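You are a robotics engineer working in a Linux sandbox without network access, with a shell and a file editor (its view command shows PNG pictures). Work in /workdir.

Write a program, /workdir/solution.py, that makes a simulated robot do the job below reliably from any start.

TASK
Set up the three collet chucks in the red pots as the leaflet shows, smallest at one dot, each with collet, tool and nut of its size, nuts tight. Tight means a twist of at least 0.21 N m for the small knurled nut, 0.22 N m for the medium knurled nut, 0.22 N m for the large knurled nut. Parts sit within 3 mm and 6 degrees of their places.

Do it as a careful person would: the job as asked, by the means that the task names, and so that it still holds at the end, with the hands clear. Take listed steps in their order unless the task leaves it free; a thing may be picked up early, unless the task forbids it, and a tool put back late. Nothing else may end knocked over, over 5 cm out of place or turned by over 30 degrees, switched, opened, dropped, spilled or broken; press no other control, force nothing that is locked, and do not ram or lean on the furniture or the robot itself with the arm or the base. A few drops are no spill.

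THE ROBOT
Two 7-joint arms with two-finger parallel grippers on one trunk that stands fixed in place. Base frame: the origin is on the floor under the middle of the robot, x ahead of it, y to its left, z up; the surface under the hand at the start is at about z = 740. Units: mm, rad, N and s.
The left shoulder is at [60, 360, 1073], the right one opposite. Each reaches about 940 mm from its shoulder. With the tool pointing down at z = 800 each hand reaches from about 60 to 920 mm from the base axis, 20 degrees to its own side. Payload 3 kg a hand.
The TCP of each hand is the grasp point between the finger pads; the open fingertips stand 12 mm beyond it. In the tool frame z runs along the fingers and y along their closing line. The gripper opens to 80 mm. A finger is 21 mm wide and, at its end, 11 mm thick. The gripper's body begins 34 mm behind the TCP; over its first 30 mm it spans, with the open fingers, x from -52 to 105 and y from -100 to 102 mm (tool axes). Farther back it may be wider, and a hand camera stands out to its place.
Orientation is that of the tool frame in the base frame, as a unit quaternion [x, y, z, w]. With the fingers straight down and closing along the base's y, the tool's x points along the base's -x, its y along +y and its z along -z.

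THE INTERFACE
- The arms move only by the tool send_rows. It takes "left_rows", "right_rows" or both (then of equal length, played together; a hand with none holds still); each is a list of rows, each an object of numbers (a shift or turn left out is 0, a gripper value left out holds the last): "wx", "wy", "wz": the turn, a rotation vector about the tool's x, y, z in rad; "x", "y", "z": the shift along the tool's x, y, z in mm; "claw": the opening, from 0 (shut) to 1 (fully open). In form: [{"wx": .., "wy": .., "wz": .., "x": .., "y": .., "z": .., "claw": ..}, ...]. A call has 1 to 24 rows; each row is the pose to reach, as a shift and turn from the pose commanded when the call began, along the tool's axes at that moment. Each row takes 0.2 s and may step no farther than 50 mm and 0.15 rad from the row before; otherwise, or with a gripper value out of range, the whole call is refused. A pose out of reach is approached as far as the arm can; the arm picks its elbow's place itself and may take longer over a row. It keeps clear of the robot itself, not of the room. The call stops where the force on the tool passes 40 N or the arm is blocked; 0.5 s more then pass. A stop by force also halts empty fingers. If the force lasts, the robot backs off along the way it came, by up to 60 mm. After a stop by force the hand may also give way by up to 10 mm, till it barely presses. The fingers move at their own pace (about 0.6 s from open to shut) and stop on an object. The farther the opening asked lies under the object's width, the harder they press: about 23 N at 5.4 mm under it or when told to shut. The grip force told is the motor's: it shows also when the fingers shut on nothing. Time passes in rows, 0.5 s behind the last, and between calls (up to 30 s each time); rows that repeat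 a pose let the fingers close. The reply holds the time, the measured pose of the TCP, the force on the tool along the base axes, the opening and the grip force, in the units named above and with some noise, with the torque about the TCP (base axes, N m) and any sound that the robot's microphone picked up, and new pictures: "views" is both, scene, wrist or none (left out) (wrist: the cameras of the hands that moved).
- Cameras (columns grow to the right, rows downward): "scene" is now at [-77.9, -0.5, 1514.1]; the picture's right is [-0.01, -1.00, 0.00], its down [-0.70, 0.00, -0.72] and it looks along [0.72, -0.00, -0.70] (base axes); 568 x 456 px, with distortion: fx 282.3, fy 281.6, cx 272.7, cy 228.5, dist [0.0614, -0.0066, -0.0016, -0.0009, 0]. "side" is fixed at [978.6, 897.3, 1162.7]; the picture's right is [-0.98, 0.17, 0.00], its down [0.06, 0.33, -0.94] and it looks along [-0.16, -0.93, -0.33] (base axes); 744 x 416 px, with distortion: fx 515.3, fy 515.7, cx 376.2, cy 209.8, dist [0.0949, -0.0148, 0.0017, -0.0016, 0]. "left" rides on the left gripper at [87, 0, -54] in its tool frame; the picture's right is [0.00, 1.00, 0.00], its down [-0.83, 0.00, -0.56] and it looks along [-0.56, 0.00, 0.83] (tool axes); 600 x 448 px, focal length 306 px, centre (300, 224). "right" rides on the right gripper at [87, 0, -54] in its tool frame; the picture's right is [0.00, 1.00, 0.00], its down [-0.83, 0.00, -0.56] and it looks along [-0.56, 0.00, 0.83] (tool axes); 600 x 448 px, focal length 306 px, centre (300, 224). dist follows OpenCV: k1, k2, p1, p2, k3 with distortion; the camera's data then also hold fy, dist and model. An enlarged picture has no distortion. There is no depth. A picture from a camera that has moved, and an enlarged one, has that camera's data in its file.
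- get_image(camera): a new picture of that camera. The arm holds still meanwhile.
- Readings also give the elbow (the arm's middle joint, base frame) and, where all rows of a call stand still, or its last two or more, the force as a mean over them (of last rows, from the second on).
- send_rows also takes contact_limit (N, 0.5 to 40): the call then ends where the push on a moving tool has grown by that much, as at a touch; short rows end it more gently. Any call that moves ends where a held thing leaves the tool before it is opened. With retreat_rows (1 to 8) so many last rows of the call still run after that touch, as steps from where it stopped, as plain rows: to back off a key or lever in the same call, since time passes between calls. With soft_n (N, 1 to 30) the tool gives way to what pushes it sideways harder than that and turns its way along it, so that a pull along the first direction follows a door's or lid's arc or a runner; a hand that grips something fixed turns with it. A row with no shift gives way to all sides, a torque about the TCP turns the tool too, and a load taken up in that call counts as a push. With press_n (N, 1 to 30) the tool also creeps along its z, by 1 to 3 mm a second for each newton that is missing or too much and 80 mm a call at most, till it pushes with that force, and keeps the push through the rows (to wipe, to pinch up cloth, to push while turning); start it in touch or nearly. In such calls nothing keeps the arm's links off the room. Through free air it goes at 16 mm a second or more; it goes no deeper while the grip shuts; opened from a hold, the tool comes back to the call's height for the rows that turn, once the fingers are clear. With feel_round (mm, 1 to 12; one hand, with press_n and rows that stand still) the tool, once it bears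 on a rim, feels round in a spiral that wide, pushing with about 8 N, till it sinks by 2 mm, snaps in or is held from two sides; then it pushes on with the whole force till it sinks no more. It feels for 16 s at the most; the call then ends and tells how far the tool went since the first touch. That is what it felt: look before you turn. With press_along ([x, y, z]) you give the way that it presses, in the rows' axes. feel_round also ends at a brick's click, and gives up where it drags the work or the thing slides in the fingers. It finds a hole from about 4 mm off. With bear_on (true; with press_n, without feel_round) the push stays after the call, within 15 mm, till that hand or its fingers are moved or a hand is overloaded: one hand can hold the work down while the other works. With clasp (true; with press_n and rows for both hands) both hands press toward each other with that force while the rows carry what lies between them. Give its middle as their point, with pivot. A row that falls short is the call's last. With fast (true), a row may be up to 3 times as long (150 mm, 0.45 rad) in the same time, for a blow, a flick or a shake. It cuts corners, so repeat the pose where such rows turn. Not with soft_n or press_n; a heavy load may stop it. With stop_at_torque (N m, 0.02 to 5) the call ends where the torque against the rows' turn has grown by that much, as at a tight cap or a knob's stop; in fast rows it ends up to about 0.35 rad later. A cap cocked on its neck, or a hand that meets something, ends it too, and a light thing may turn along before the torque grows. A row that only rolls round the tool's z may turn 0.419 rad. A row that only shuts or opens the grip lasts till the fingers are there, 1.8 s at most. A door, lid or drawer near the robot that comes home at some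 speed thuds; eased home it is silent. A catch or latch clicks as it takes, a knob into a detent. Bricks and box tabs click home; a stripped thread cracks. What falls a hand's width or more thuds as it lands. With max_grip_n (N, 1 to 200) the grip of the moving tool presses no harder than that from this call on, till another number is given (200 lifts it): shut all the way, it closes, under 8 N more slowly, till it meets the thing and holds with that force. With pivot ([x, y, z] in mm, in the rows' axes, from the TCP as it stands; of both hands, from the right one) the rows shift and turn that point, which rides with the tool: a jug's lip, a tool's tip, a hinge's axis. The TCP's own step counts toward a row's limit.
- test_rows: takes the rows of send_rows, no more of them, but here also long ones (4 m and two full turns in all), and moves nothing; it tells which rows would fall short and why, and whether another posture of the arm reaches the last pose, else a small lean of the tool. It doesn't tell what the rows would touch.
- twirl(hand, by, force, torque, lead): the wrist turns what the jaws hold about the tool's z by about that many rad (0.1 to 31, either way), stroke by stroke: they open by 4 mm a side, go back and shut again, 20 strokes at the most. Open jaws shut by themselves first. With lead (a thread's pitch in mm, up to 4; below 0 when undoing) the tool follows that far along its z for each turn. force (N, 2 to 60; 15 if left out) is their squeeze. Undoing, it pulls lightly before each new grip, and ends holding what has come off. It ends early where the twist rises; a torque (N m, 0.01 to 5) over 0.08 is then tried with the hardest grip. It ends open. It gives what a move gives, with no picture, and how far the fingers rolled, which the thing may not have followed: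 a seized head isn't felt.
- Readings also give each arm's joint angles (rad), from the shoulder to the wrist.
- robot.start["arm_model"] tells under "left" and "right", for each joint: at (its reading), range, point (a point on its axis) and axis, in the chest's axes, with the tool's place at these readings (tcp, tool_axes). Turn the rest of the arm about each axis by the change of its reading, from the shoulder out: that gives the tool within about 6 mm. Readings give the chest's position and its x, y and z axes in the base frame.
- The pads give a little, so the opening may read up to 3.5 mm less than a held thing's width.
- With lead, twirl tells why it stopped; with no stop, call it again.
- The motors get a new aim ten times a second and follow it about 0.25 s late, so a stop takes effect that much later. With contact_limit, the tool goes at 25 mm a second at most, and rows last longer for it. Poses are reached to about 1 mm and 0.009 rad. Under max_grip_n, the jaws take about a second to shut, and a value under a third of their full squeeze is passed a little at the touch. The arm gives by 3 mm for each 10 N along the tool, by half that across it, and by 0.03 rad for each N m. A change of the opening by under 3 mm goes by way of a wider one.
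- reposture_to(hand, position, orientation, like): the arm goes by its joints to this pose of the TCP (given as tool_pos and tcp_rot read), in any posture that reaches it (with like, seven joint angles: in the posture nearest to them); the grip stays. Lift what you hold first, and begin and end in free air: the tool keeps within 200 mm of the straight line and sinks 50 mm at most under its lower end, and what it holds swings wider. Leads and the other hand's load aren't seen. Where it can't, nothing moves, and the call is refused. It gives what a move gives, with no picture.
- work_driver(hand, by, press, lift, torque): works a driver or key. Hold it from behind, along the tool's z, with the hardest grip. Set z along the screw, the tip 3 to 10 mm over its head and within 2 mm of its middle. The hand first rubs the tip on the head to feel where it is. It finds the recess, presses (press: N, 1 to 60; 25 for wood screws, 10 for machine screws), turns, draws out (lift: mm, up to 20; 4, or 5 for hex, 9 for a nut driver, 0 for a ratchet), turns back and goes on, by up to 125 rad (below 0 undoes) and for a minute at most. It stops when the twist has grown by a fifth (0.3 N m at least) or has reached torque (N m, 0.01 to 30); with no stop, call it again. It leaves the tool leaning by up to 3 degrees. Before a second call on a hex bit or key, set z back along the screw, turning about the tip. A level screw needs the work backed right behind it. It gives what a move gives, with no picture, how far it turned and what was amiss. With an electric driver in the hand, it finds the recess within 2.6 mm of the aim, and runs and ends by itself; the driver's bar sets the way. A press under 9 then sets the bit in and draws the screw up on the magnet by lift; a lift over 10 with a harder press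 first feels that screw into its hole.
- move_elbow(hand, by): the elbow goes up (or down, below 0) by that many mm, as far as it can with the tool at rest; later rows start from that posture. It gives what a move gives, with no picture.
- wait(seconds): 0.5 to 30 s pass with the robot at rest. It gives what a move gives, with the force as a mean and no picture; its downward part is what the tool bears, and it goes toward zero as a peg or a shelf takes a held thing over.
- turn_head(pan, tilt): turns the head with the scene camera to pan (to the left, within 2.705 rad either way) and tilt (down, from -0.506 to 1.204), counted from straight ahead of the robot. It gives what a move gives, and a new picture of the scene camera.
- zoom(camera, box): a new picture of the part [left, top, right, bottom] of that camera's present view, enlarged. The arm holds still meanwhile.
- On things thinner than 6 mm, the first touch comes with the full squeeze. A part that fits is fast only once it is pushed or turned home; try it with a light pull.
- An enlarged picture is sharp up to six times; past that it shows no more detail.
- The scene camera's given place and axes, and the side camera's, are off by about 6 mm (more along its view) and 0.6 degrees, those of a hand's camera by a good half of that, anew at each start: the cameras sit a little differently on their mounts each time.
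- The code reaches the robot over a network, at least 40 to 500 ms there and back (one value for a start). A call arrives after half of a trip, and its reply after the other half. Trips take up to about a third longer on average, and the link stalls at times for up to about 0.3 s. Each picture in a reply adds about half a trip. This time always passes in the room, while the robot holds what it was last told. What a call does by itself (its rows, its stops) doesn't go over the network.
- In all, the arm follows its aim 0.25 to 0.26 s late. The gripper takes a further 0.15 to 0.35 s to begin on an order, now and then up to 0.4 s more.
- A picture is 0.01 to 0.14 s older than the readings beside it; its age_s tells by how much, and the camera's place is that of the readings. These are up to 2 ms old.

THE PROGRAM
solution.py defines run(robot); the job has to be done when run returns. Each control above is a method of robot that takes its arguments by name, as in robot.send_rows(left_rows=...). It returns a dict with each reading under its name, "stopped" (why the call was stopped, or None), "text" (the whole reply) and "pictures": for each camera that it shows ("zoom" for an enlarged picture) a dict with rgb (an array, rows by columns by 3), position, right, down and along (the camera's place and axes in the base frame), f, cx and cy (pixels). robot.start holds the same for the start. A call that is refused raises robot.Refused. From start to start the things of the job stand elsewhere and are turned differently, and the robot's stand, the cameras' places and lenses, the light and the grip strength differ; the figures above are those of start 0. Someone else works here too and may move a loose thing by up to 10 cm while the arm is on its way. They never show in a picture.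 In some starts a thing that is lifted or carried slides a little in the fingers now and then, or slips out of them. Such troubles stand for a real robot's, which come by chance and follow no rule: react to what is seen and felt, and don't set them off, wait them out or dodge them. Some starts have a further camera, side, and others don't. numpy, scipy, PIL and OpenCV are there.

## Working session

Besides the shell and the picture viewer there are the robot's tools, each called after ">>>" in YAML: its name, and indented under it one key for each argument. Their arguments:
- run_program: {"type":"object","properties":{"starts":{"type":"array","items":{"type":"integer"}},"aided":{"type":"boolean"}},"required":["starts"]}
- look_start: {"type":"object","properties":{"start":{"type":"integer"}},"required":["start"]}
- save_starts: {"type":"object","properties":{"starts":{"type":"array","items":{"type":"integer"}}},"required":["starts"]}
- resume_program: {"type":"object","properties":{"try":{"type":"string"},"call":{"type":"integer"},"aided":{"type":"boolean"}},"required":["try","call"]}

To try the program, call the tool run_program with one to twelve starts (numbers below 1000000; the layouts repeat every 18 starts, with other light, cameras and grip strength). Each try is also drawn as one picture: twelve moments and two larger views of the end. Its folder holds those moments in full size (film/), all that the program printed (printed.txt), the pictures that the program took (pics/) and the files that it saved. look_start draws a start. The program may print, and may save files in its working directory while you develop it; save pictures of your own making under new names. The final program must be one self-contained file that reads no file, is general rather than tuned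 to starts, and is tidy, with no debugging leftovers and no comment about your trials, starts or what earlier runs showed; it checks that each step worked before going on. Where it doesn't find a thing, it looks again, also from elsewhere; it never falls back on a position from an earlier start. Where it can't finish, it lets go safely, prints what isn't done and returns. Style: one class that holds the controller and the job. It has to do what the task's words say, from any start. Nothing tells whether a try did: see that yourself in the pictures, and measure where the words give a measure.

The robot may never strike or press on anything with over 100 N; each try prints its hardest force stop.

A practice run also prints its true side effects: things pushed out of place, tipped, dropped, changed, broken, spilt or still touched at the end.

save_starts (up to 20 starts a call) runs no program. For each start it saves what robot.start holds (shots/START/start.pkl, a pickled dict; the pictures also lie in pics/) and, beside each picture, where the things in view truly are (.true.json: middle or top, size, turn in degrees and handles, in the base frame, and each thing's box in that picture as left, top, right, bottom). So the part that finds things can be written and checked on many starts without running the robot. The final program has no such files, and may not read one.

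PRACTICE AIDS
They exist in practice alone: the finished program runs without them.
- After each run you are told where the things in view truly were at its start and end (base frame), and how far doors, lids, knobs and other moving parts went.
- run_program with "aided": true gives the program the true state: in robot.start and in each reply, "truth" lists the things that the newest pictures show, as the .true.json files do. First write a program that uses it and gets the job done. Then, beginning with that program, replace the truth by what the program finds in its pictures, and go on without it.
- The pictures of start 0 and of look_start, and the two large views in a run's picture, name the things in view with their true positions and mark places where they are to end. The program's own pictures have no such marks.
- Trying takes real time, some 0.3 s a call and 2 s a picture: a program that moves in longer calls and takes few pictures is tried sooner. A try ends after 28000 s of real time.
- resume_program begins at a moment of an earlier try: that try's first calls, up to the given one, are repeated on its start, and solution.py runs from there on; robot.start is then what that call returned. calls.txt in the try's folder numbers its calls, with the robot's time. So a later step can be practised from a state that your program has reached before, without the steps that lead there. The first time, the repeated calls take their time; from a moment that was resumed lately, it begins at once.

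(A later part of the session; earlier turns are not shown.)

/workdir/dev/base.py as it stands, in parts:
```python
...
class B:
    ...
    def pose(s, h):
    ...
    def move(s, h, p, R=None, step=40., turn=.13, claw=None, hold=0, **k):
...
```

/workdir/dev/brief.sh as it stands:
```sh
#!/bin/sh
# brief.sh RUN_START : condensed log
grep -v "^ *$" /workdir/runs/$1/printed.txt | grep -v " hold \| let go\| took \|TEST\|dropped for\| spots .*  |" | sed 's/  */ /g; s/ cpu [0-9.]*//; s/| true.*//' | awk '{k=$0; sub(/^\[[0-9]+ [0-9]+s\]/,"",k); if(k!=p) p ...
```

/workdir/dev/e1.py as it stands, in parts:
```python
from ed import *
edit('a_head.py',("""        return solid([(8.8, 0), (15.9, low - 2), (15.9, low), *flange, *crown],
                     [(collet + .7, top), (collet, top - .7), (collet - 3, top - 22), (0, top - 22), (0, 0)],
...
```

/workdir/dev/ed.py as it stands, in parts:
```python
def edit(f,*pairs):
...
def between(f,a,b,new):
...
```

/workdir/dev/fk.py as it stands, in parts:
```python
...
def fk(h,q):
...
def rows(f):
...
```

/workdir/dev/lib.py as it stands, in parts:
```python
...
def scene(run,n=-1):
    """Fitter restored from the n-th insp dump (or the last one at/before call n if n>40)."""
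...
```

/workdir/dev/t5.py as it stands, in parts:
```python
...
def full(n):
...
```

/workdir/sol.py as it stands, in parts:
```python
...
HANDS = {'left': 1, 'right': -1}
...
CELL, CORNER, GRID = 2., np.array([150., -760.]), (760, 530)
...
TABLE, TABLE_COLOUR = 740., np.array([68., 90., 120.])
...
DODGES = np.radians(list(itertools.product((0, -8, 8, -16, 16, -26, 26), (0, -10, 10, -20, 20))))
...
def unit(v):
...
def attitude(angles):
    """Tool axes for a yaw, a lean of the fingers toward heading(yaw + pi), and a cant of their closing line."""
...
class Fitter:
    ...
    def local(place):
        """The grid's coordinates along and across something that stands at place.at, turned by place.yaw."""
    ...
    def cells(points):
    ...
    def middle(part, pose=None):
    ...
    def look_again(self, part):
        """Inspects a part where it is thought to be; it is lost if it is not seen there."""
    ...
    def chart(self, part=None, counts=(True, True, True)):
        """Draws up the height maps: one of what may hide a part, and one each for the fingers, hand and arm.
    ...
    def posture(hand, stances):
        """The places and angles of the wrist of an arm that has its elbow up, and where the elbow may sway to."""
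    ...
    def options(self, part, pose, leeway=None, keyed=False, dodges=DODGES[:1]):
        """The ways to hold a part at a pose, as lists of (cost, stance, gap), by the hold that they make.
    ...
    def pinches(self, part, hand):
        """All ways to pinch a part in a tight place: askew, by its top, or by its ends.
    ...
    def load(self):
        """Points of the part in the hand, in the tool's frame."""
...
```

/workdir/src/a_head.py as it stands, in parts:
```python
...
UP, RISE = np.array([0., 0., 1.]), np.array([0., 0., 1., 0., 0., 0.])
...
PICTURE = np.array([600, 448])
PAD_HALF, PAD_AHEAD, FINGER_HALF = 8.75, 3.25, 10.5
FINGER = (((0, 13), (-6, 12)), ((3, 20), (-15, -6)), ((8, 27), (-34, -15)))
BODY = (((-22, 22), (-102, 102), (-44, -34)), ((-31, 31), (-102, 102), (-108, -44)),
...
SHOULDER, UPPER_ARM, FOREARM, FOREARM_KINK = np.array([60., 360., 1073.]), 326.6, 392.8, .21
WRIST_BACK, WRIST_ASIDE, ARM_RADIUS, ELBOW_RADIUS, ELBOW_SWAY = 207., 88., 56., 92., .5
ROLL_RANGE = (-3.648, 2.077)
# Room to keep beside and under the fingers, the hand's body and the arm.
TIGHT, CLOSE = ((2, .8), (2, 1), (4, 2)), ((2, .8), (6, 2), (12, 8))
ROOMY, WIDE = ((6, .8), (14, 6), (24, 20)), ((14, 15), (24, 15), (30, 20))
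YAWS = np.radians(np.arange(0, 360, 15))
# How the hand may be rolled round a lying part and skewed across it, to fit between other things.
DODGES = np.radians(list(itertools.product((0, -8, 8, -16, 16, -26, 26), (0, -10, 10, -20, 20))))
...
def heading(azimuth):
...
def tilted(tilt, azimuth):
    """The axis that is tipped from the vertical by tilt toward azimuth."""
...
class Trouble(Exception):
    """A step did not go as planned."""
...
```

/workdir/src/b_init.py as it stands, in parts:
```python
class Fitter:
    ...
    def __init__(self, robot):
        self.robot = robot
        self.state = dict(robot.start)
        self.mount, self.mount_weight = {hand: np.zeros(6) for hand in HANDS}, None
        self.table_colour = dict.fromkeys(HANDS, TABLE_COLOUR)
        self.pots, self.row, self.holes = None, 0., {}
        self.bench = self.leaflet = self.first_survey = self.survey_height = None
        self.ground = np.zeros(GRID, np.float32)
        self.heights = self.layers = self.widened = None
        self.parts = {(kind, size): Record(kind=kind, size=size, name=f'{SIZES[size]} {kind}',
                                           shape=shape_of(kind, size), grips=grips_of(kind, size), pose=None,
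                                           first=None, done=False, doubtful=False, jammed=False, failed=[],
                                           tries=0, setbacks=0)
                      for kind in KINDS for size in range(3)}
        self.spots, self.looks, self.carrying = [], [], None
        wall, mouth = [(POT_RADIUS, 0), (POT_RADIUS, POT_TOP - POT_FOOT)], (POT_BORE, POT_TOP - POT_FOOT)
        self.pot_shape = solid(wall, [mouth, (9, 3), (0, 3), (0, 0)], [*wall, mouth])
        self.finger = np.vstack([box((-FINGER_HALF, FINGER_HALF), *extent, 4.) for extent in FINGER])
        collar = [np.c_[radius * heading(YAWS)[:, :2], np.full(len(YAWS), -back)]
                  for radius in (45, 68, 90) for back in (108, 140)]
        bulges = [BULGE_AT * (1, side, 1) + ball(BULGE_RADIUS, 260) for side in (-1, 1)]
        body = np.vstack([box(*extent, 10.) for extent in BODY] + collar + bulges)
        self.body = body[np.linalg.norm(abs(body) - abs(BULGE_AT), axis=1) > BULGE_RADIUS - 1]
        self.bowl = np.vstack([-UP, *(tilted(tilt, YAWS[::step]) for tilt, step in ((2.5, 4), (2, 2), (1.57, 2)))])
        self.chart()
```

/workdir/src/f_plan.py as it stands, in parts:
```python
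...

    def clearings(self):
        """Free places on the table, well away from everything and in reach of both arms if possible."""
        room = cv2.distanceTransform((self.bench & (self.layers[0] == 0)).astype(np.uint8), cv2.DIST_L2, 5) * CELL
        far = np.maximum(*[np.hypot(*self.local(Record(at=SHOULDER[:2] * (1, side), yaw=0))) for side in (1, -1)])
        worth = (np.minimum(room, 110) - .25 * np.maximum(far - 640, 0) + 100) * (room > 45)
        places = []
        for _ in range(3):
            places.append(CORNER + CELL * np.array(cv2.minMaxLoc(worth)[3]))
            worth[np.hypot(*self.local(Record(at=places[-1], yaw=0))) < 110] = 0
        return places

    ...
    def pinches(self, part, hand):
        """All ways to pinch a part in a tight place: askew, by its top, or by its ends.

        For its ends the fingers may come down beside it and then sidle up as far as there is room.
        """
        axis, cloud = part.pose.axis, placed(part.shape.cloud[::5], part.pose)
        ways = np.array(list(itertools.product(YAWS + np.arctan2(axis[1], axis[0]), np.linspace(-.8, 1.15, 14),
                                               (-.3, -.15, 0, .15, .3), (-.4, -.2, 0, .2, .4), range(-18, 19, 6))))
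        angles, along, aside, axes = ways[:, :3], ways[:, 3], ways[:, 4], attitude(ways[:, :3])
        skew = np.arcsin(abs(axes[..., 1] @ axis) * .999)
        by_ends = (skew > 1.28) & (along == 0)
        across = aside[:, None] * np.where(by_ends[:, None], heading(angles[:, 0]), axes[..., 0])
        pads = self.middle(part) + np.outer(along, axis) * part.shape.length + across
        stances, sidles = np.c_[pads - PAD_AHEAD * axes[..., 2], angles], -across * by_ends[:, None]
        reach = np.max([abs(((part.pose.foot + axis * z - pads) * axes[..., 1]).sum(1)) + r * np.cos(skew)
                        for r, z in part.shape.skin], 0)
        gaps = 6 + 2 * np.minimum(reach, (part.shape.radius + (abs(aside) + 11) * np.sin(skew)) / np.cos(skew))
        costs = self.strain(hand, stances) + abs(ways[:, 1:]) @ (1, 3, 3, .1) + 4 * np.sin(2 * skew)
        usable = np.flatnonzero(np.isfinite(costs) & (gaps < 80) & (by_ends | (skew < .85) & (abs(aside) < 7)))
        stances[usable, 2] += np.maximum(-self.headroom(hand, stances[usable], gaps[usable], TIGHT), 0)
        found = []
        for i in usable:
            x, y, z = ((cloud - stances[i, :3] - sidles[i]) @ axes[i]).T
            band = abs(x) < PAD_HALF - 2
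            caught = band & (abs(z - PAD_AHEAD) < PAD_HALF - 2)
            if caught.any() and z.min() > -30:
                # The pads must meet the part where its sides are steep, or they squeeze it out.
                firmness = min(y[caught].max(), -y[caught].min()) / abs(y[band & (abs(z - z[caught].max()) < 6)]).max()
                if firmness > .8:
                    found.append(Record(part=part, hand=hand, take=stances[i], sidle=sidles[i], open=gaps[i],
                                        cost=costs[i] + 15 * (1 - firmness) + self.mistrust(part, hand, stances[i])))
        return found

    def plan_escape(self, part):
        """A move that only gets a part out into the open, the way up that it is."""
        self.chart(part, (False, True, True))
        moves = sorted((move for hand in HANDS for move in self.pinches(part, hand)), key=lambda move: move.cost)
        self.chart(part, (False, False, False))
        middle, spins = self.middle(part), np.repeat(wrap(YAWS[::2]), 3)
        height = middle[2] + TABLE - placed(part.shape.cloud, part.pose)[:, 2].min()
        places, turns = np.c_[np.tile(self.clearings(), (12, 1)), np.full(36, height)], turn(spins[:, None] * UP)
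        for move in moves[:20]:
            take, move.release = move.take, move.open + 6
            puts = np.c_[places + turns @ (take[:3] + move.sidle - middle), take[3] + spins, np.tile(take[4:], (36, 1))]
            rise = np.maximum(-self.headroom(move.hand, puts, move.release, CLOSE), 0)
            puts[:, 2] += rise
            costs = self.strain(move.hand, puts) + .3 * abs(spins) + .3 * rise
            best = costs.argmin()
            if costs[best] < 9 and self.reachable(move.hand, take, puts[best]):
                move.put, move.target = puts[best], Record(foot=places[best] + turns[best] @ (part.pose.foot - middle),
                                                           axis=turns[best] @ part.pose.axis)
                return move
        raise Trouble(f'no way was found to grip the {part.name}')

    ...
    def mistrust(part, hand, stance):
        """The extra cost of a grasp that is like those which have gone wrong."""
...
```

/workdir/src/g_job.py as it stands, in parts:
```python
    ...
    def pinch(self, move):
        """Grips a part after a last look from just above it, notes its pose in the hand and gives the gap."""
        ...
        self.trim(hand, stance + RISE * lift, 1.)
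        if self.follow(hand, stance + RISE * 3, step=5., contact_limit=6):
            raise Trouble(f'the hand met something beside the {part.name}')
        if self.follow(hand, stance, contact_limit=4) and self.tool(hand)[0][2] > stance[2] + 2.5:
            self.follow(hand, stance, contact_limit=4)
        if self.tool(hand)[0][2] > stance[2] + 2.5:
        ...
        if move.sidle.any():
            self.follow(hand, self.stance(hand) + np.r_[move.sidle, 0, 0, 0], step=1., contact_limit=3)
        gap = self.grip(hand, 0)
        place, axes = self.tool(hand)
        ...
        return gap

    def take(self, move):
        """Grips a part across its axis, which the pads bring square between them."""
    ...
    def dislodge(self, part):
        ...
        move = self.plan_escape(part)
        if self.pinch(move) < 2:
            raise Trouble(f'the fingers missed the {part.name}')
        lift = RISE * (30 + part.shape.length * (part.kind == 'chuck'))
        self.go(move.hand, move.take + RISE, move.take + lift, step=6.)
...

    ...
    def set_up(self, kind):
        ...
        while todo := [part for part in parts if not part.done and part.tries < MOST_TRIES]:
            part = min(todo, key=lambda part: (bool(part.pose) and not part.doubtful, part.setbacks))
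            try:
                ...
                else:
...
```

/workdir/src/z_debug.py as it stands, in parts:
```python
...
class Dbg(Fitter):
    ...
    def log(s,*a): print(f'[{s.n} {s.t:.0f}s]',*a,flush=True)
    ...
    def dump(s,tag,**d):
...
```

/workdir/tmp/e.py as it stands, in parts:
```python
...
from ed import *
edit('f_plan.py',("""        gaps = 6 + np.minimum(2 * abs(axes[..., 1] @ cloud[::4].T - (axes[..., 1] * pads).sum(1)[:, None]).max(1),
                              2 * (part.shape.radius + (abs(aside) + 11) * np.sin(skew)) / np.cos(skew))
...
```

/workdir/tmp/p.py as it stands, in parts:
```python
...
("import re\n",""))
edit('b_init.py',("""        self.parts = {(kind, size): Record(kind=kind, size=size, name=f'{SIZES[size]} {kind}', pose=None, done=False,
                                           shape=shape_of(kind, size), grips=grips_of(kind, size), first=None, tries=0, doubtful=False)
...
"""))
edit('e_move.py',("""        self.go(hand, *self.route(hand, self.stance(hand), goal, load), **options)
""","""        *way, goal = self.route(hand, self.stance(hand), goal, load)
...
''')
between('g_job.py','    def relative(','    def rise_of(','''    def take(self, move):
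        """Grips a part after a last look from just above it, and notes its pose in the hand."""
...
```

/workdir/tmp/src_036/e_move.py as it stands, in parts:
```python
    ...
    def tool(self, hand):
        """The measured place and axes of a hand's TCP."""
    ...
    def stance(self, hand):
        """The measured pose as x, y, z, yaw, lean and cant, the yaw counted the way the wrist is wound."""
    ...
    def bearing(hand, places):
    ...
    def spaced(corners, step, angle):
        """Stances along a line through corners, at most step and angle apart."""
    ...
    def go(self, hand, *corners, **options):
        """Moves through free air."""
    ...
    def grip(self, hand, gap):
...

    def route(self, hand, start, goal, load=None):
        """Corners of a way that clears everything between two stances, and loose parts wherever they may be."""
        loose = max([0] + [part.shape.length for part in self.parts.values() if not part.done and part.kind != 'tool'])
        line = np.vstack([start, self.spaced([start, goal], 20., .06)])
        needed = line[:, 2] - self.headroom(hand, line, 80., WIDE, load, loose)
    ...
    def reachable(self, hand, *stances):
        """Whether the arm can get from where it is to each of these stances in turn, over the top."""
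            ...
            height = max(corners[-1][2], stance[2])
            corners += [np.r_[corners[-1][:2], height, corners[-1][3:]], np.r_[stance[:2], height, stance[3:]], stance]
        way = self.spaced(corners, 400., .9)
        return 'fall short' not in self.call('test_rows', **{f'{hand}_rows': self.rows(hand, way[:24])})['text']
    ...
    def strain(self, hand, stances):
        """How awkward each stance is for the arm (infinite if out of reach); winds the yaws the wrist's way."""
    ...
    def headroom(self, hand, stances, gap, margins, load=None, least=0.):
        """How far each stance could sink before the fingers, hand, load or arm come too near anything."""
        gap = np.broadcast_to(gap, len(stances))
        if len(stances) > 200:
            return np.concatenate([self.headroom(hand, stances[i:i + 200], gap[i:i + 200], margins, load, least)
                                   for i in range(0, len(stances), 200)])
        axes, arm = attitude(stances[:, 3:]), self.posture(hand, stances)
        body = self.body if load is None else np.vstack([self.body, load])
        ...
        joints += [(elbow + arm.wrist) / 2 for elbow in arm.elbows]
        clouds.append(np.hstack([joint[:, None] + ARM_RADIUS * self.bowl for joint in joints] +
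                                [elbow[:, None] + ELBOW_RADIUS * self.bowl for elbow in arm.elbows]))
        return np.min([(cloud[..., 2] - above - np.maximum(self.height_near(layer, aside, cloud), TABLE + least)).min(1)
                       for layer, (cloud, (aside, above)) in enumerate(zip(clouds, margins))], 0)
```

```bash
cd /workdir/dev && cat y9.py | head -40; sh brief.sh 037_start61 150 | sed -n '/ESCAPE\|NOPLAN/,$p' | head -30;  sh brief.sh 037_start10 150 | sed -n '/= large tool \[ 8/,$p' | head -8;  sh brief.sh 037_start75 150 | sed -n '/= medium tool \[ 8/,$p' | head -12
```

```text
from fk import *
out=[]
for f in sorted(glob.glob('/workdir/runs/0[23]*/log.txt')):
    run=f.split('/')[3]
    if run<'025' or not glob.glob(f'/workdir/runs/{run}/d*_calib.pkl.gz'): continue
    ns=[int(x.split('/d')[-1][:4]) for x in sorted(glob.glob(f'/workdir/runs/{run}/d*_insp.pkl.gz'))]; last=None
    for n,name,h,st,q,rest in rows(f):
        if not ns or n<max(ns[0],41): continue
        P,A,tcp=fk(h,q); w,e=P[4],P[3]
        if w[2]>1000: continue
        k=max(x for x in ns if x<=n)
        if k!=last:
            try: F,d=scene(run,k)
            except Exception: continue
            last=k; F.spots=[]
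            for p in F.parts.values():
                if not p.done: p.pose=p.first=None
            F.chart(); ij=np.argwhere(F.layers[0]>20); pts=np.c_[CORNER+CELL*ij[:,::-1],TABLE+F.layers[0][tuple(ij.T)]]
        ax=unit(A[4]*np.sign(A[4]@(w-e))); side=A[5]*np.sign(A[5][1]); up=np.cross(ax,side)
        L=(pts-w)@np.array([-ax,side*HANDS[h],up]).T; r=np.linalg.norm(L-np.c_[L[:,0].clip(0,300),0*L[:,:2]],axis=1); i=r.argmin()
        if r[i]<125: out.append((run,n,h,r[i],L[i],'forearm' in rest,pts[i]))
pickle.dump(out,open('/workdir/tmp/near.pkl','wb'))
print(len(out))
seen=set()
for o in sorted(out,key=lambda o:o[3])[:150]:
  key=(o[0],tuple((o[4]/12).round()))
  if key not in seen and o[3]<100: seen.add(key); print(o[0],o[1],o[2],round(o[3]),o[4].round(),'BLOCKED'*o[5],o[6].round())
[535 688s] NOPLAN small tool
[536 688s] ESCAPE small tool right [806.98 -78.3 758.39 0.38 -0.2 0. ] [16.71 6.69 0. ] [751.4 -0.24 757.77 0.38 -0.2 0. ] 72
the fingers missed the small tool; trying again
[558 726s] = small tool [824. -69. 744.] t90 m0.63 E[-0.7 0.5 -0.1] tt90
[558 726s] NOPLAN small tool
[559 726s] ESCAPE small tool right [811.79 -70.06 754.65 0.12 -0.2 0. ] [11.91 1.46 0. ] [488.52 62.39 754.65 3.79 -0.2 0. ] 72
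[561 737s] SHORT right [811.79 -70.06 803.12 0.12 -0.2 0. ] [ -5.39 -1.14 131.78 1.51 0.25 0. ] [0.354, 1.211, 0.093, 0.48, -0.138, 1.47, -1.229]
the right hand did not get through: out of reach; trying again
[562 738s] SHORT right [806.4 -71.2 994.9 1.63 0.05 0. ] [ -0.9 -1.1 -45.1 0. 0. 0. ] [0.358, 1.204, 0.087, 0.457, -0.133, 1.499, -1.232]
[573 751s] = small tool [825. -69. 744.] t90 m0.69 E[-0.4 0.4 0.3] tt90
[574 751s] PLAN medium tool right (0, 0, None) [ 710.18 -224.21 800.25 2.62 -0. 0. ] [619.18 -0.23 889.25 2.62 -0. 0. ] 26 26 cost 0.1
[584 766s] DROP at [621.3 1.8 938. 2.61 0. 0. ]
[597 782s] insp tool [ 710. -224. 780.]
[597 782s] spots tool (620,-0)0 
[608 796s] insp tool [620. -0. 867.]
[615 808s] SHORT left [ 427.25 87.75 1064.04 0.1 0.16 0. ] [ 0.45 -5.65 0.96 -0. 0. -0. ] [-0.171, -0.251, 0.737, 2.265, 0.283, 1.206, 0.517]
[663 869s] spots tool (553,-131)0 (710,-336)-46 (710,-224)-60 (620,-0)0 (620,-90)0 (620,90)0 
[674 885s] insp tool [ 553. -131. 773.] 1:0.66/76
[674 885s] = medium tool [ 555. -131. 746.] t90 m0.66 E[0.7 0.1 1. ] tt90
[676 894s] PLAN medium tool left (1, -100, None) [ 554.26 -131.25 755.05 0.7 -0.17 0. ] [487.8 63.65 755.65 -2.09 0.13 0. ] 21 26 cost 16.8
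[711 941s] = medium tool [490. 68. 745.] t90 m0.61 E[-0. 0.7 0.1] tt90
[712 941s] PLAN medium tool left (0, -50, None) [480.4 51.22 756.74 -2.1 0.7 0. ] [620.43 1.93 888.09 -2.09 -0.87 0. ] 26 26 cost 5.2
[746 987s] = medium tool [619. 0. 869.] t0 m0.47 E[0. 0.1 0. ] tt0
[749 994s] PLAN large tool right (0, 0, None) [ 709.9 -280.12 802.25 0.52 -0. 0. ] [620.34 -90.33 889.25 0.52 -0. 0. ] 28 28 cost 0.6
[764 1014s] DROP at [620.6 -90.4 933.6 0.53 0. 0. ]
[777 1029s] insp tool [ 710. -280. 781.]
[777 1029s] spots tool (620,-90)0 
[788 1042s] insp tool [620. -90. 865.] 2:0.50/14
[788 1042s] = large tool [621. -90. 868.] t0 m0.50 E[-0.5 0. 0. ] tt0
[789 1042s] ESCAPE small tool right [812.07 -70.2 754.65 0.12 -0.2 0. ] [11.91 1.48 0. ] [488.51 64.39 754.65 3.79 -0.2 0. ] 72
```

```bash
cd /workdir/dev && sh brief.sh 037_start10 150 | grep -n "large tool" | tail -12 | head -5;  sh brief.sh 037_start75 150 | grep -n "medium tool" | head -8; cd ../runs; awk '$1>=514 && $1<=523' 037_start84/log.txt | sed 's/  */ /g' | cut -c1-210;  awk '$1>=537 && $1<=546' 037_start61/log.txt | sed 's/  */ /g' | cut -c1-210; grep -A2 ESCAPE 0[23]*/printed.txt | grep -v "^--" | grep -A1 "ESCAPE.*tool" | grep -v "^--" | sed 's/  */ /g' | cut -c1-170 | grep -v "^037_start84\|^037_start61" | tail -40
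```

```text
91:[887 1146s] NOPLAN large tool
92:no way was found to grip the large tool; trying again
93:[901 1161s] = large tool [880. -95. 747.] t91 m0.52 E[ 0.3 -0.8 0.5] tt90
94:[901 1161s] NOPLAN large tool
95:no way was found to grip the large tool; trying again
38:[410 509s] = medium tool [ 710. -224. 780.] t0 m0.44 E[-0.2 0.1 0. ] tt0
46:[474 579s] PLAN medium tool right (0, 0, None) [ 709.8 -223.87 800.25 2.36 -0. 0. ] [619.56 0.48 889.25 2.36 -0. 0. ] 26 26 cost 0.1
56:[576 716s] = medium tool [863. 32. 746.] t90 m0.62 E[-0.1 0.6 0.7] tt90
57:[576 716s] NOPLAN medium tool
58:no way was found to grip the medium tool; trying again
59:[587 730s] = medium tool [864. 31. 745.] t89 m0.63 E[ 0.7 0.1 -0.3] tt90
75:[759 993s] NOPLAN medium tool
76:no way was found to grip the medium tool; trying again
515 731 send_rows left 15 [788.3 44. 898.4 -1.49 -0.01 -0. ] [0.9, 0.2, -1.3] 79.8 0.2 [0.367, 1.065, 0.084, 0.846, -0.066, 1.234, -1.063] [354.1, 239.8, 1157.6] 
516 735 send_rows left 16 [799. 43.3 795.5 0.27 -0.35 -0. ] [-0.2, -0.3, 0.3] 79.8 0.1 [0.689, 1.114, -0.375, 1.196, 0.14, 0.616, 0.73] [324.9, 182.6, 1142.8] 
517 736 send_rows left 1 [798.6 44.8 795.1 0.27 -0.35 -0. ] [-0.2, -0.2, 0.3] 79.8 0.0 [0.689, 1.108, -0.375, 1.206, 0.14, 0.611, 0.724] [324.3, 180.0, 1143.8] 
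520 739 send_rows left 1 [797.6 44.8 796.3 0.28 -0.35 0.01] [-0.9, -0.1, -0.3] 72.0 0.1 [0.695, 1.11, -0.382, 1.197, 0.134, 0.632, 0.735] [320.2, 179.4, 1143.3] 
521 741 send_rows left 8 6 [798.8 44. 758.7 0.28 -0.34 -0. ] [0.3, -0.3, -0.7] 72.0 0.0 [0.672, 1.197, -0.363, 1.133, 0.143, 0.604, 0.745] [329.6, 182.9, 1118.3] 
522 742 send_rows left 1 4 [797.6 44.1 755.7 0.27 -0.35 -0. ] [-0.2, -0.1, 1.3] 72.0 0.1 [0.693, 1.203, -0.389, 1.148, 0.183, 0.583, 0.719] [330.1, 178.5, 1116.8] 
523 744 send_rows left 1 [797.3 44.1 756.1 0.27 -0.35 0. ] [0.0, 0.1, -0.4] 0.5 23.8 [0.695, 1.204, -0.394, 1.141, 0.18, 0.595, 0.723] [327.5, 178.5, 1116.0] 
537 698 send_rows right 13 [805.2 -79.1 931.6 1.73 0.04 0. ] [0.1, 0.9, 0.3] 80.2 0.0 [0.318, 1.086, 0.127, 0.721, -0.161, 1.351, -1.314] [358.9, -251.2, 1149.9] 
538 701 send_rows right 13 [806.7 -77.4 814.1 0.38 -0.2 -0. ] [-0.6, -0.3, 0.1] 80.2 0.1 [0.391, 1.037, -0.045, 1.176, 0.058, 0.73, -0.047] [354.6, -245.0, 1162.1] 
539 702 send_rows right 1 [807.7 -77.7 798. 0.38 -0.2 -0. ] [0.1, -0.2, 0.1] 80.2 0.0 [0.389, 1.073, -0.042, 1.152, 0.058, 0.716, -0.051] [355.6, -245.2, 1153.4] 
542 705 send_rows right 1 [807.5 -78.7 798.1 0.38 -0.2 -0. ] [0.2, -0.5, -0.4] 71.9 0.1 [0.387, 1.07, -0.042, 1.159, 0.058, 0.714, -0.052] [355.1, -243.0, 1151.9] 
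543 707 send_rows right 8 6 [805.7 -78.9 761.9 0.38 -0.2 0. ] [0.2, -0.1, -1.2] 71.9 0.0 [0.384, 1.14, -0.037, 1.127, 0.061, 0.674, -0.049] [358.5, -243.7, 1130.0] 
544 708 send_rows right 1 4 [808. -79.2 758. 0.38 -0.2 0. ] [-0.3, -0.6, 0.4] 71.9 0.0 [0.382, 1.159, -0.037, 1.101, 0.061, 0.681, -0.049] [361.2, -241.8, 1123.2] 
545 711 send_rows right 18 3 [816.4 -74.6 758. 0.38 -0.2 0. ] [-1.2, 1.0, 1.0] 71.8 0.0 [0.382, 1.206, -0.037, 1.012, 0.058, 0.723, -0.044] [360.5, -243.9, 1105.6] stopped in row 11 (right hand): the force on t
546 712 send_rows right 1 [816.4 -75.4 758. 0.38 -0.2 0. ] [0.0, -1.1, 1.5] 0.0 24.8 [0.382, 1.204, -0.037, 1.016, 0.058, 0.719, -0.045] [360.5, -243.9, 1105.6] 
027_start1/printed.txt:[1527 2028s] ESCAPE small tool right [ 696.8 -173.48 752.8 -1.02 0. 0. ] [515.16 157.59 752.8 3.7 0. 0. ] 14 cpu 0.3
027_start1/printed.txt-the hand met something beside the small tool; trying again
027_start1/printed.txt:[1546 2052s] ESCAPE small tool right [ 697.39 -174.96 755.36 -1.02 0.4 0. ] [526.96 75.94 755.36 2.12 0.4 0. ] 14 cpu 0.3
027_start1/printed.txt-the hand met something beside the small tool; trying again
027_start11/printed.txt:[1578 2348s] ESCAPE large tool left [ 534.4 -207.36 754.35 -3.18 0.2 0. ] [387.65 9.45 754.35 -2.14 0.2 0. ] 76 cpu 0.4
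027_start11/printed.txt-[1588 2367s] took 69.2 43.4 N
029_start38/printed.txt:[1105 1630s] ESCAPE medium tool left [686.3 92.65 753.64 1.25 0.1 0. ] [ 479.09 -116.89 753.64 -1.89 0.1 0. ] 16 cpu 2.6
029_start38/printed.txt-[1113 1648s] took 8.4 36.7 N
029_start41/printed.txt:[1451 2146s] ESCAPE large tool right [ 633.01 -176.31 755.2 0.02 0.25 0. ] [ 496.62 -145.84 760.46 0.02 0.25 0. ] 79 cpu 2.9
029_start41/printed.txt-the large tool may have been moved; trying again
029_start41/printed.txt:[1495 2233s] ESCAPE large tool left [ 630.5 -176.15 755.16 0. -0.35 0. ] [ 486.1 -148.28 755.16 -2.61 -0.35 0. ] 78 cpu 3.0
029_start41/printed.txt-[1504 2260s] took 70.9 44.8 N
029_start43/printed.txt:[1605 2348s] ESCAPE large tool right [ 640.85 -228.42 754.65 0.02 0.25 0. ] [488.8 62.02 754.65 0.02 0.25 0. ] 78 cpu 2.5
029_start43/printed.txt-[1613 2368s] took 70.9 38.8 N
029_start46/printed.txt:[1024 1896s] ESCAPE small tool right [ 758.83 -264.11 754.65 2. 0.25 0. ] [498.65 98.72 755. 2. 0.25 0. ] 14 cpu 1.7
029_start46/printed.txt-[1032 1921s] took 7.0 23.0 N
029_start52/printed.txt:[782 1298s] ESCAPE small tool right [682.44 -34.34 755.16 3.22 -0.35 0. ] [488.63 79.08 755.16 2.18 -0.35 0. ] 72 cpu 2.1
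029_start52/printed.txt-[792 1326s] took 64.5 43.7 N
029_start52/printed.txt:[1038 1729s] ESCAPE large tool right [672.85 -81.8 755.16 2.8 -0.35 0. ] [488.72 79.15 758.1 2.28 -0.35 0. ] 78 cpu 2.2
029_start52/printed.txt-[1048 1754s] took 70.8 43.1 N
033_start41/printed.txt:[212 320s] ESCAPE medium tool right [777.75 -89.88 757.52 -0.06 -0.2 0. ] [11.98 -0.76 0. ] [488.58 52.29 754.35 3.6 -0.2 0. ] 76 cpu 1.6
033_start41/printed.txt-[217 332s] ESCFAIL the medium tool may have been moved
033_start41/printed.txt:[230 347s] ESCAPE medium tool right [776.72 -90.6 754.35 -0.08 -0.2 0. ] [11.96 -1.02 0. ] [488.58 52.27 754.35 3.58 -0.2 0. ] 76 cpu 1.3
033_start41/printed.txt-[240 369s] took 68.1 45.1 N
033_start43/printed.txt:[198 299s] ESCAPE large tool right [825.41 -73.82 755.65 -0.05 -0.5 0. ] [-0. 0. -0.] [488.71 -49.39 760.3 2.04 -0.5 0. ] 78 cpu 1.0
033_start43/printed.txt-[199 304s] ESCFAIL the right hand did not get through: it fell behind
033_start43/printed.txt:[212 320s] ESCAPE large tool right [819.98 -73.91 755.73 3.06 0.55 0. ] [ 5.98 -0.47 -0. ] [487.27 -46.47 755.73 2.02 0.55 0. ] 78 cpu 1.0
033_start43/printed.txt-[220 332s] send_rows stopped in row 6 (right hand): the force on the tool passed its limit at 40 N (the readings are from [824.1, -73.6, 755.6] [0
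036_start9/printed.txt:[838 1516s] ESCAPE small tool left [619.96 46.5 764.41 -3.07 -0.5 0. ] [-11.97 -0.87 0. ] [442.87 -75.29 756.36 -4.12 -0.5 0. ] 71 cpu 3.4
036_start9/printed.txt-the small tool may have been moved; trying again
036_start9/printed.txt:[925 1655s] ESCAPE small tool left [620.2 44.13 767.4 0.06 0.55 0. ] [-11.98 -0.73 -0. ] [442.94 -75.42 758.66 -0.99 0.55 0. ] 72 cpu 3.4
036_start9/printed.txt-[934 1674s] took 0.0 16.0 N
037_start10/printed.txt:[780 1032s] ESCAPE large tool right [ 861.67 -107.73 756.36 0.9 -0.5 0. ] [11.22 14.08 0. ] [ 512.57 -371.45 756.36 1.95 -0.5 0. ] 79 cpu 0.6
037_start10/printed.txt-the large tool may have been moved; trying again
037_start59/printed.txt:[542 797s] ESCAPE small tool left [752.85 204.4 754.56 -0.64 -0.05 0. ] [-0. 0. -0.] [ 489.87 -147.9 754.1 -0.64 -0.05 0. ] 72 cpu 1.9
037_start59/printed.txt-[551 820s] took 64.6 27.6 N
037_start75/printed.txt:[695 877s] ESCAPE large tool right [ 645.79 -163.11 754.65 2.61 -0.2 0. ] [-0. 0. 0.] [ 507.04 -170.07 754.65 3.14 -0.2 0. ] 18 cpu 2.8
037_start75/printed.txt-[703 897s] took 10.4 44.5 N
037_start87/printed.txt:[957 1558s] ESCAPE large tool right [540.08 163.18 754.65 -0.13 -0.2 0. ] [-0. 0. -0.] [487.36 220.08 754.65 -0.13 -0.2 0. ] 79 cpu 3.1
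037_start87/printed.txt-[967 1586s] took 71.1 44.9 N
```

```bash
cd /workdir/dev && sed -n '/780 1032s/,+14p' ../runs/037_start10/printed.txt | sed 's/  */ /g' | cut -c1-200; cat > z1.py <<'E'
from lib import *
for run,n,k in (('037_start84',513,0),('037_start84',976,0),('037_start10',806,2),('037_start75',576,1),('037_start61',535,0),('037_start61',944,0)):
    F,d=scene(run,n); p=F.parts['tool',k]; p.pose=d['fits'][0]; p.pose.slots=None; F.chart(p,(False,True,True))
    t=F.options(p,p.pose,dodges=DODGES); print(run,n,F.middle(p),p.pose.axis,'options',sum(map(len,t.values())),[q.done for q in F.parts.values() if q.kind=='tool'])
    for h,w in sorted(((h,w) for h,ws in t.items() for w in ws),key=lambda x:x[1][0])[:2]: print('     opt',h,round(w[0],1),w[1])
    for h in HANDS:
        P=sorted(F.pinches(p,h),key=lambda x:x.cost); print('  ',h,len(P))
        for m in P[:2]: print('     ',round(float(m.cost),1),m.take,m.sidle,round(float(m.open)))
E
OMP_NUM_THREADS=1 timeout 500 python z1.py
```

```text
[780 1032s] ESCAPE large tool right [ 861.67 -107.73 756.36 0.9 -0.5 0. ] [11.22 14.08 0. ] [ 512.57 -371.45 756.36 1.95 -0.5 0. ] 79 cpu 0.6
the large tool may have been moved; trying again
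[793 1052s] SHORT right [854.11 -97.73 854.76 3.4 0.3 0. ] [-25.81 -17.07 68.94 -1.47 -0.28 -0.01] [0.222, 1.269, 0.363, 0.433, -0.365, 1.457, -1.566]
the right hand did not get through: out of reach; trying again
[794 1053s] SHORT right [ 828.3 -114.8 983.7 1.94 0.02 -0.01] [ -1.9 -0.7 -38.6 0. 0. 0. ] [0.222, 1.225, 0.347, 0.456, -0.344, 1.478, -1.566]
[800 1058s] TEST right hand would fall short: row 3, 4 (row 3: the arm is stretched; short by 4.0 mm and 0.105 rad; a
[801 1058s] TEST right hand would fall short: row 3 (row 3: the arm is stretched; short by 3.0 mm and 0.122 rad; anot
[806 1062s] = large tool [881. -94. 745.] t89 m0.51 E[ 1.1 -0. -1. ] tt90
[806 1062s] NOPLAN large tool
[807 1062s] TEST right hand would fall short: row 2, 3, 4 (row 2: the arm is stretched; short by 6.0 mm and 0.628 rad
no way was found to grip the large tool; trying again
[813 1071s] TEST right hand would fall short: row 3, 4 (row 3: the arm is stretched; short by 6.0 mm and 0.227 rad; a
[818 1075s] = large tool [880. -95. 746.] t90 m0.54 E[ 0.4 -0.5 -0.1] tt90
[818 1075s] NOPLAN large tool
[819 1075s] TEST right hand would fall short: row 3, 4, 5 (row 3: the arm is stretched; short by 14.0 mm and 0.401 ra
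037_start84 513 [799.71  44.41 744.58] [-0.27  0.96 -0.  ] options 0 [False, False, False]
   left 58
      3.3 [798.64  44.11 755.67   0.27  -0.35   0.  ] [-0. -0. -0.] 72
      3.4 [797.36  43.75 756.61  -2.87   0.85   0.  ] [ 0.  0. -0.] 72
   right 22
      5.3 [798.08  43.95 756.52   3.42   0.55   0.  ] [ 0.  0. -0.] 72
      5.3 [798.21  43.98 756.36   0.27  -0.5    0.  ] [-0. -0. -0.] 72
037_start84 976 [831.57  53.66 743.9 ] [-0.05  1.    0.  ] options 0 [False, np.True_, np.True_]
   left 10
      5.2 [818.03  52.96 756.5    0.05  -0.5    0.  ] [11.98  0.62  0.  ] 72
      5.6 [812.03  52.65 756.36   0.05  -0.5    0.  ] [17.98  0.93  0.  ] 72
   right 0
037_start10 806 [881.09 -94.05 744.97] [ 0.91 -0.41  0.03] options 0 [np.True_, np.True_, False]
   left 0
   right 1
      12.0 [ 868.41 -109.63  756.74   -2.25    0.7     0.  ] [11.37 13.96 -0.  ] 79
037_start75 576 [862.95  31.59 745.72] [ 0.31 -0.95  0.  ] options 0 [np.True_, False, False]
   left 0
   right 0
037_start61 535 [824.29 -71.37 744.53] [-0.37  0.93 -0.  ] options 0 [False, False, False]
   left 0
   right 5
      5.7 [806.98 -78.3  758.39   0.38  -0.2    0.  ] [16.71  6.69  0.  ] 72
      6.4 [811.27 -72.93 755.67   0.12  -0.35   0.  ] [11.92  1.42  0.  ] 72
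037_start61 944 [824.72 -68.58 744.04] [-0.38  0.93  0.  ] options 0 [False, np.True_, np.True_]
   left 0
   right 2
      7.0 [812.17 -70.14 754.65   0.12  -0.2    0.  ] [11.91  1.48  0.  ] 72
      7.2 [806.22 -70.88 754.65   0.12  -0.2    0.  ] [17.86  2.22  0.  ] 72
```

```bash
cd /workdir/dev && cat > z2.py <<'E'
from fk import *
out=[]
for f in sorted(glob.glob('/workdir/runs/0[23]*/log.txt')):
    run=f.split('/')[3]
    if run<'025' or not glob.glob(f'/workdir/runs/{run}/d*_calib.pkl.gz'): continue
    ns=[int(x.split('/d')[-1][:4]) for x in sorted(glob.glob(f'/workdir/runs/{run}/d*_insp.pkl.gz'))]; last=None
    for n,name,h,st,q,rest in rows(f):
        if not ns or n<max(ns[0],41): continue
        P,A,tcp=fk(h,q); w,e=P[4],P[3]
        if w[2]>1000: continue
        k=max(x for x in ns if x<=n)
        if k!=last:
            try: F,d=scene(run,k)
            except Exception: continue
            last=k; F.spots=[]
            for p in F.parts.values():
                if not p.done: p.pose=p.first=None
            F.chart(); ij=np.argwhere(F.layers[0]>20); pts=np.c_[CORNER+CELL*ij[:,::-1],TABLE+F.layers[0][tuple(ij.T)]]
        ax=unit(A[4]*np.sign(A[4]@(w-e))); z=attitude(st[3:])[:,2]; side=-HANDS[h]*unit(np.cross(ax,z)); up=np.cross(ax,side)*-HANDS[h]
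        L=(pts-w)@np.array([-ax,side,up]).T; r=np.linalg.norm(L-np.c_[L[:,0].clip(0,300),0*L[:,:2]],axis=1)
        arm=F.posture(h,st[None]); ms=-HANDS[h]*unit(np.cross(arm.forearm[0],z))
        if r.min()<140: out.append((run,n,h,np.float16(L[r<140]),rest,arm.wrist[0]-w,arm.wrist[0]+35*ms-w-35*side,arm.forearm[0]-ax))
pickle.dump(out,open('/workdir/tmp/near.pkl','wb')); print(len(out))
E
OMP_NUM_THREADS=1 timeout 570 python z2.py; cat > z3.py <<'E'
from lib import *
out=pickle.load(open('/workdir/tmp/near.pkl','rb'))
seen={}
for run,n,h,L,rest,*e in out:
    L=np.float32(L); r=np.linalg.norm(L-np.c_[L[:,0].clip(0,300),np.full(len(L),35),0*L[:,0]],axis=1); i=r.argmin()
    key=(run,tuple((L[i]/25).round()),'forearm' in rest)
    if r[i]<92 and r[i]<seen.get(key,[999])[0]: seen[key]=(r[i],run,n,h,L[i].round(),rest.split(']')[-1][:70])
for v in sorted(seen.values(),key=lambda v:v[0])[:45]: print(round(v[0]),*v[1:])
for k in (5,6,7): E=np.array([o[k] for o in out]); print(np.percentile(np.linalg.norm(E,axis=1),[50,90,99]),np.percentile(E[:,2],[1,10,50,90,99]))
E
python z3.py
```

```text
252
63 026_start14 605 right [-44.  56. -41.]  
67 037_start84 850 left [ 52.  44. -67.]  
69 037_start61 974 right [ 25.  37. -69.]  
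69 037_start61 932 right [ 25.  38. -69.]  
73 029_start43 765 right [-60.  15. -37.]  
77 037_start84 1085 left [ 12.  93. -51.]  stopped in row 1 (left hand): the arm was blocked (forearm on somethi
78 029_start43 763 right [-63.  13. -40.]  
79 027_start1 933 right [-47.  90. -31.]  
79 027_start1 934 right [-47.  91. -30.]  stopped in row 1 (right hand): the arm was blocked (forearm on someth
80 037_start84 522 left [  6.  88. -59.]  
81 037_start84 618 left [-15.  87. -60.]  stopped in row 1 (left hand): the arm was blocked (forearm on somethi
82 033_start43 220 right [-62.  78. -33.]  stopped in row 6 (right hand): the force on the tool passed its limit
83 033_start43 219 right [-63.  81. -31.]  
83 037_start84 872 left [ 24.  46. -83.]  stopped in row 8 (left hand): the arm was blocked (forearm on somethi
85 026_start10 977 right [-57.  44. -63.]  
86 037_start84 521 left [  5.  92. -64.]  
86 036_start87 527 left [-50.  44. -69.]  
87 026_start7 1063 left [-27. 102. -47.]  
90 037_start61 544 right [-17.  51. -87.]  
90 037_start84 1005 left [ 25.  50. -89.]  stopped in row 9 (left hand): the arm was blocked (forearm on somethi
91 037_start84 1064 right [-43. 106.  36.]  stopped in row 15 (right hand): the arm was blocked (forearm on somet
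92 037_start61 543 right [-21.  46. -89.]  
[10.43 20.54 29.05] [-2.34 -0.69  0.72  5.4   6.67]
[11.25 21.95 31.35] [-2.86 -1.    0.18  4.03  5.89]
[0.08 0.15 0.22] [-0.05 -0.02 -0.01  0.    0.  ]
```

```bash
cd /workdir && cp -r src tmp/src_037 && cd dev && cat > p1.py <<'E'
from ed import *
edit('a_head.py',
("PAD_HALF, PAD_AHEAD, FINGER_HALF = 8.75, 3.25, 10.5\n","PAD_HALF, PAD_AHEAD, FINGER_HALF, FINGER_AHEAD = 8.75, 3.25, 10.5, 12.\n"),
("ROLL_RANGE = (-3.648, 2.077)\n","HOUSING_ASIDE, HOUSING_RADIUS, ROLL_RANGE = 50., 70., (-3.648, 2.077)\n# How far from its shoulder the hand can still turn freely, and how far it pushes a part that it cannot grip.\nTURNING_REACH, NUDGE = 730., 60.\n"),
("TIGHT, CLOSE = ((2, .8), (2, 1), (4, 2)),","TIGHT, CLOSE = ((2, .8), (2, 1), (8, 2)),"),
("YAWS = np.radians(np.arange(0, 360, 15))\n","YAWS, LEANS = np.radians(np.arange(0, 360, 15)), np.linspace(-.8, 1.15, 14)\n"))
edit('b_init.py',
("        self.bowl = np.vstack([-UP, *(tilted(tilt, YAWS[::step]) for tilt, step in ((2.5, 4), (2, 2), (1.57, 2)))])\n",
 "        inner = -tilted(np.arcsin(np.linspace(0, .9, 70) ** .5)[:, None], np.arange(70) * 2.4)\n        self.bowl = np.vstack([inner, heading(YAWS)])\n"))
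edit('e_move.py',
('''    def route(self, hand, start, goal, load=None):
''','''    def bends(self, hand, start, goal):
        """Corners of the way between two stances, on which the hand is drawn in from far out before it turns."""
        ends = np.array([start, goal])
        beyond = np.linalg.norm(ends[:, :2] - SHOULDER[:2] * (1, HANDS[hand]), axis=1) - TURNING_REACH
        ends[:, :3] -= heading(self.bearing(hand, ends)) * beyond[:, None]
        return [start, *ends[beyond > 0], goal]

    def route(self, hand, start, goal, load=None):
'''),
("self.spaced([start, goal], 20., .06)","self.spaced(self.bends(hand, start, goal), 20., .06)"),
('''            corners += [np.r_[corners[-1][:2], height, corners[-1][3:]], np.r_[stance[:2], height, stance[3:]], stance]
''','''            corners += [*self.bends(hand, *(np.r_[end[:2], height, end[3:]] for end in (corners[-1], stance))), stance]
'''),
('''        clouds.append(np.hstack([joint[:, None] + ARM_RADIUS * self.bowl for joint in joints] +
                                [elbow[:, None] + ELBOW_RADIUS * self.bowl for elbow in arm.elbows]))
''','''        housing = arm.wrist + HOUSING_ASIDE * HANDS[hand] * unit(np.cross(axes[..., 2], arm.forearm))
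        balls = ((joints, ARM_RADIUS), (arm.elbows, ELBOW_RADIUS),
                 ([housing - arm.forearm * along for along in (0, 50, 100)], HOUSING_RADIUS))
        clouds.append(np.hstack([at[:, None] + radius * self.bowl for places, radius in balls for at in places]))
'''))
between('f_plan.py','    def clearings(self):','        places = []','''    def openness(self):
        """Maps of the distance from everything, and of how good a place is for gripping with either arm."""
        room = cv2.distanceTransform((self.bench & (self.layers[0] == 0)).astype(np.uint8), cv2.DIST_L2, 5) * CELL
        far = np.maximum(*[np.hypot(*self.local(Record(at=SHOULDER[:2] * (1, side), yaw=0))) for side in (1, -1)])
        return room, np.minimum(room, 110) - .25 * np.maximum(far - 640, 0)

    def clearings(self):
        """Free places on the table, well away from everything and in reach of both arms if possible."""
        room, worth = self.openness()
        worth = (worth + 100) * (room > 45)
''')
edit('f_plan.py',
("        worth = (worth + 100) * (room > 45)\n        places = []\n","        worth, places = (worth + 100) * (room > 45), []\n"),
('''YAWS + np.arctan2(axis[1], axis[0]), np.linspace(-.8, 1.15, 14),
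                                               (-.3, -.15, 0, .15, .3), (-.4, -.2, 0, .2, .4), range(-18, 19, 6))))''',
'''YAWS + np.arctan2(axis[1], axis[0]), LEANS, (-.3, -.15, 0, .15, .3),
                                               (-.4, -.2, 0, .2, .4), range(-18, 19, 6))))'''),
("((cloud - stances[i, :3] - sidles[i]) @ axes[i]).T","((cloud - stances[i, :3] - 6 * unit(sidles[i])) @ axes[i]).T"),
('''                firmness = min(y[caught].max(), -y[caught].min()) / abs(y[band & (abs(z - z[caught].max()) < 6)]).max()
                if firmness > .8:
''','''                widest = abs(y[(abs(x) < PAD_HALF + 6 * by_ends[i]) & (abs(z - z[caught].max()) < 6)]).max()
                slack = (widest - min(y[caught].max(), -y[caught].min())) / min(widest, part.shape.radius)
                if slack < .2:
'''),
('''            band = abs(x) < PAD_HALF - 2
            caught = band & (abs(z - PAD_AHEAD) < PAD_HALF - 2)
''','''            caught = np.maximum(abs(x), abs(z - PAD_AHEAD)) < PAD_HALF - 2
'''),
("(abs(x) < PAD_HALF + 6 * by_ends[i])","(abs(x) < PAD_HALF - 2 + 9 * by_ends[i])"),
("costs[i] + 15 * (1 - firmness) + self","costs[i] + 15 * slack + self"),
('''    def plan_escape(self, part):
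        """A move that only gets a part out into the open, the way up that it is."""
        self.chart(part, (False, True, True))
        moves = sorted((move for hand in HANDS for move in self.pinches(part, hand)), key=lambda move: move.cost)
        self.chart(part, (False, False, False))
''','''    def nudges(self, part, hand):
        """All ways to set the shut fingers down behind a part on the table and push it toward the open."""
        middle, (_, worth) = self.middle(part), self.openness()
        ways = np.array(list(itertools.product(YAWS[::2], LEANS, (-.3, 0, .3), YAWS[::2], (-.4, 0, .4),
                                               (16, 22, 30, 40, 54))))
        pushes, behind, axes = heading(ways[:, 3]), ways[:, 5:], attitude(ways[:, :3])
        gains = worth[self.cells(middle + NUDGE * pushes)] - worth[self.cells(middle)]
        tips = middle + np.outer(ways[:, 4], part.pose.axis) * part.shape.length - behind * pushes
        tips[:, 2] = TABLE + abs(axes[:, 2, :2]) @ (FINGER_HALF, FINGER[0][0][1])
        stances, sidles = np.c_[tips - FINGER_AHEAD * axes[..., 2], ways[:, :3]], (behind + NUDGE) * pushes
        costs = self.strain(hand, stances) + abs(ways[:, 1:]) @ (1, 1, 0, 2, .02) + 8 - gains / 20
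        usable = np.flatnonzero(np.isfinite(costs) & (gains > 15) & (middle[2] < TABLE + 35))
        usable = usable[np.argsort(costs[usable])[:6000]]
        self.chart(part)
        rise = -self.headroom(hand, stances[usable], 0., TIGHT)
        stances[usable, 2] += rise
        usable = usable[rise < middle[2] - TABLE - 1.5]
        self.chart(part, (False, False, False))
        for share in np.linspace(0, 1, 6)[1:]:
            usable = usable[self.headroom(hand, stances[usable] + share * sidles[usable] @ np.eye(3, 6), 0., TIGHT) > -.3]
        return [Record(part=part, hand=hand, take=stances[i], sidle=sidles[i], open=0.,
                       cost=costs[i] + self.mistrust(part, hand, stances[i])) for i in usable]

    def plan_escape(self, part):
        """A move that only gets a part out into the open, the way up that it is: by a pinch or by a push."""
        self.chart(part, (False, True, True))
        moves = [move for find in (self.pinches, self.nudges) for hand in HANDS for move in find(part, hand)]
        moves.sort(key=lambda move: move.cost)
'''),
('''            take, move.release = move.take, move.open + 6
''','''            take, move.release = move.take, move.open + 6
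            if not move.open:
                if self.reachable(move.hand, take):
                    return move
                continue
'''))
edit('e_move.py',
('''        if len(stances) > 200:
            return np.concatenate([self.headroom(hand, stances[i:i + 200], gap[i:i + 200], margins, load, least)
                                   for i in range(0, len(stances), 200)])
''','''        if not 0 < len(stances) <= 200:
            return np.array([room for i in range(0, len(stances), 200)
                             for room in self.headroom(hand, stances[i:i + 200], gap[i:i + 200], margins, load, least)])
'''))
edit('g_job.py',
("step=1., contact_limit=3)\n","step=1. if move.open else 4.,\n                        contact_limit=3 if move.open else 6)\n"),
('''        if self.pinch(move) < 2:
            raise Trouble(f'the fingers missed the {part.name}')
''','''        gap = self.pinch(move)
        if not move.open:
            part.pose.foot, self.carrying = part.pose.foot + self.tool(move.hand)[0] - move.take[:3], None
            self.go(move.hand, self.stance(move.hand) + RISE * 45, step=15.)
            return self.look_again(part)
        if gap < 2:
            raise Trouble(f'the fingers missed the {part.name}')
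'''),
("not part.doubtful, part.setbacks))","not part.doubtful, part.setbacks // 3))"))
E
python p1.py && cd .. && ./build.sh && cd dev && cat > z1.py <<'E'
from lib import *
for run,n,k in (('037_start84',513,0),('037_start84',615,0),('037_start84',976,0),('037_start10',806,2),('037_start75',576,1),('037_start61',535,0),('037_start61',944,0)):
    F,d=scene(run,n); p=F.parts['tool',k]; p.pose=d['fits'][0]; p.pose.slots=None; p.doubtful=False; F.chart(p,(False,True,True))
    print(run,n,F.middle(p),p.pose.axis,[bool(q.done) for q in F.parts.values() if q.kind=='tool'])
    for f in (F.pinches,F.nudges):
      for h in HANDS:
        t=time.time(); P=sorted(f(p,h),key=lambda x:x.cost); print('  ',f.__name__,h,len(P),f'{time.time()-t:.1f}s')
        for m in P[:2]: print('     ',round(float(m.cost),1),m.take,m.sidle,round(float(m.open)))
E
OMP_NUM_THREADS=1 timeout 500 python z1.py
```

```text
037_start84 513 [799.71  44.41 744.58] [-0.27  0.96 -0.  ] [False, False, False]
   pinches left 0 0.9s
   pinches right 0 0.3s
   nudges left 20 1.4s
      7.8 [809.22  84.29 757.87  -0.    -0.2   -0.3 ] [-71.01 -41.     0.  ] 0
      7.9 [812.17  73.29 757.87   0.    -0.2   -0.3 ] [-82.   0.   0.] 0
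   nudges right 0 0.6s
037_start84 615 [830.47  62.61 742.02] [0.   1.   0.01] [False, False, False]
   pinches left 0 0.7s
   pinches right 0 0.2s
   nudges left 0 0.9s
   nudges right 0 0.3s
037_start84 976 [831.57  53.66 743.9 ] [-0.05  1.    0.  ] [False, True, True]
   pinches left 0 0.6s
   pinches right 0 0.2s
   nudges left 0 0.9s
   nudges right 0 0.3s
037_start10 806 [881.09 -94.05 744.97] [ 0.91 -0.41  0.03] [True, True, False]
   pinches left 0 0.2s
   pinches right 0 0.3s
   nudges left 0 0.3s
   nudges right 0 0.3s
037_start75 576 [862.95  31.59 745.72] [ 0.31 -0.95  0.  ] [True, False, False]
   pinches left 0 0.2s
   pinches right 0 0.2s
   nudges left 0 0.4s
   nudges right 0 0.3s
037_start61 535 [824.29 -71.37 744.53] [-0.37  0.93 -0.  ] [False, False, False]
   pinches left 0 0.2s
   pinches right 0 0.8s
   nudges left 0 0.4s
   nudges right 0 1.2s
037_start61 944 [824.72 -68.58 744.04] [-0.38  0.93  0.  ] [False, True, True]
   pinches left 0 0.2s
   pinches right 0 0.7s
   nudges left 0 0.3s
   nudges right 0 1.1s
```

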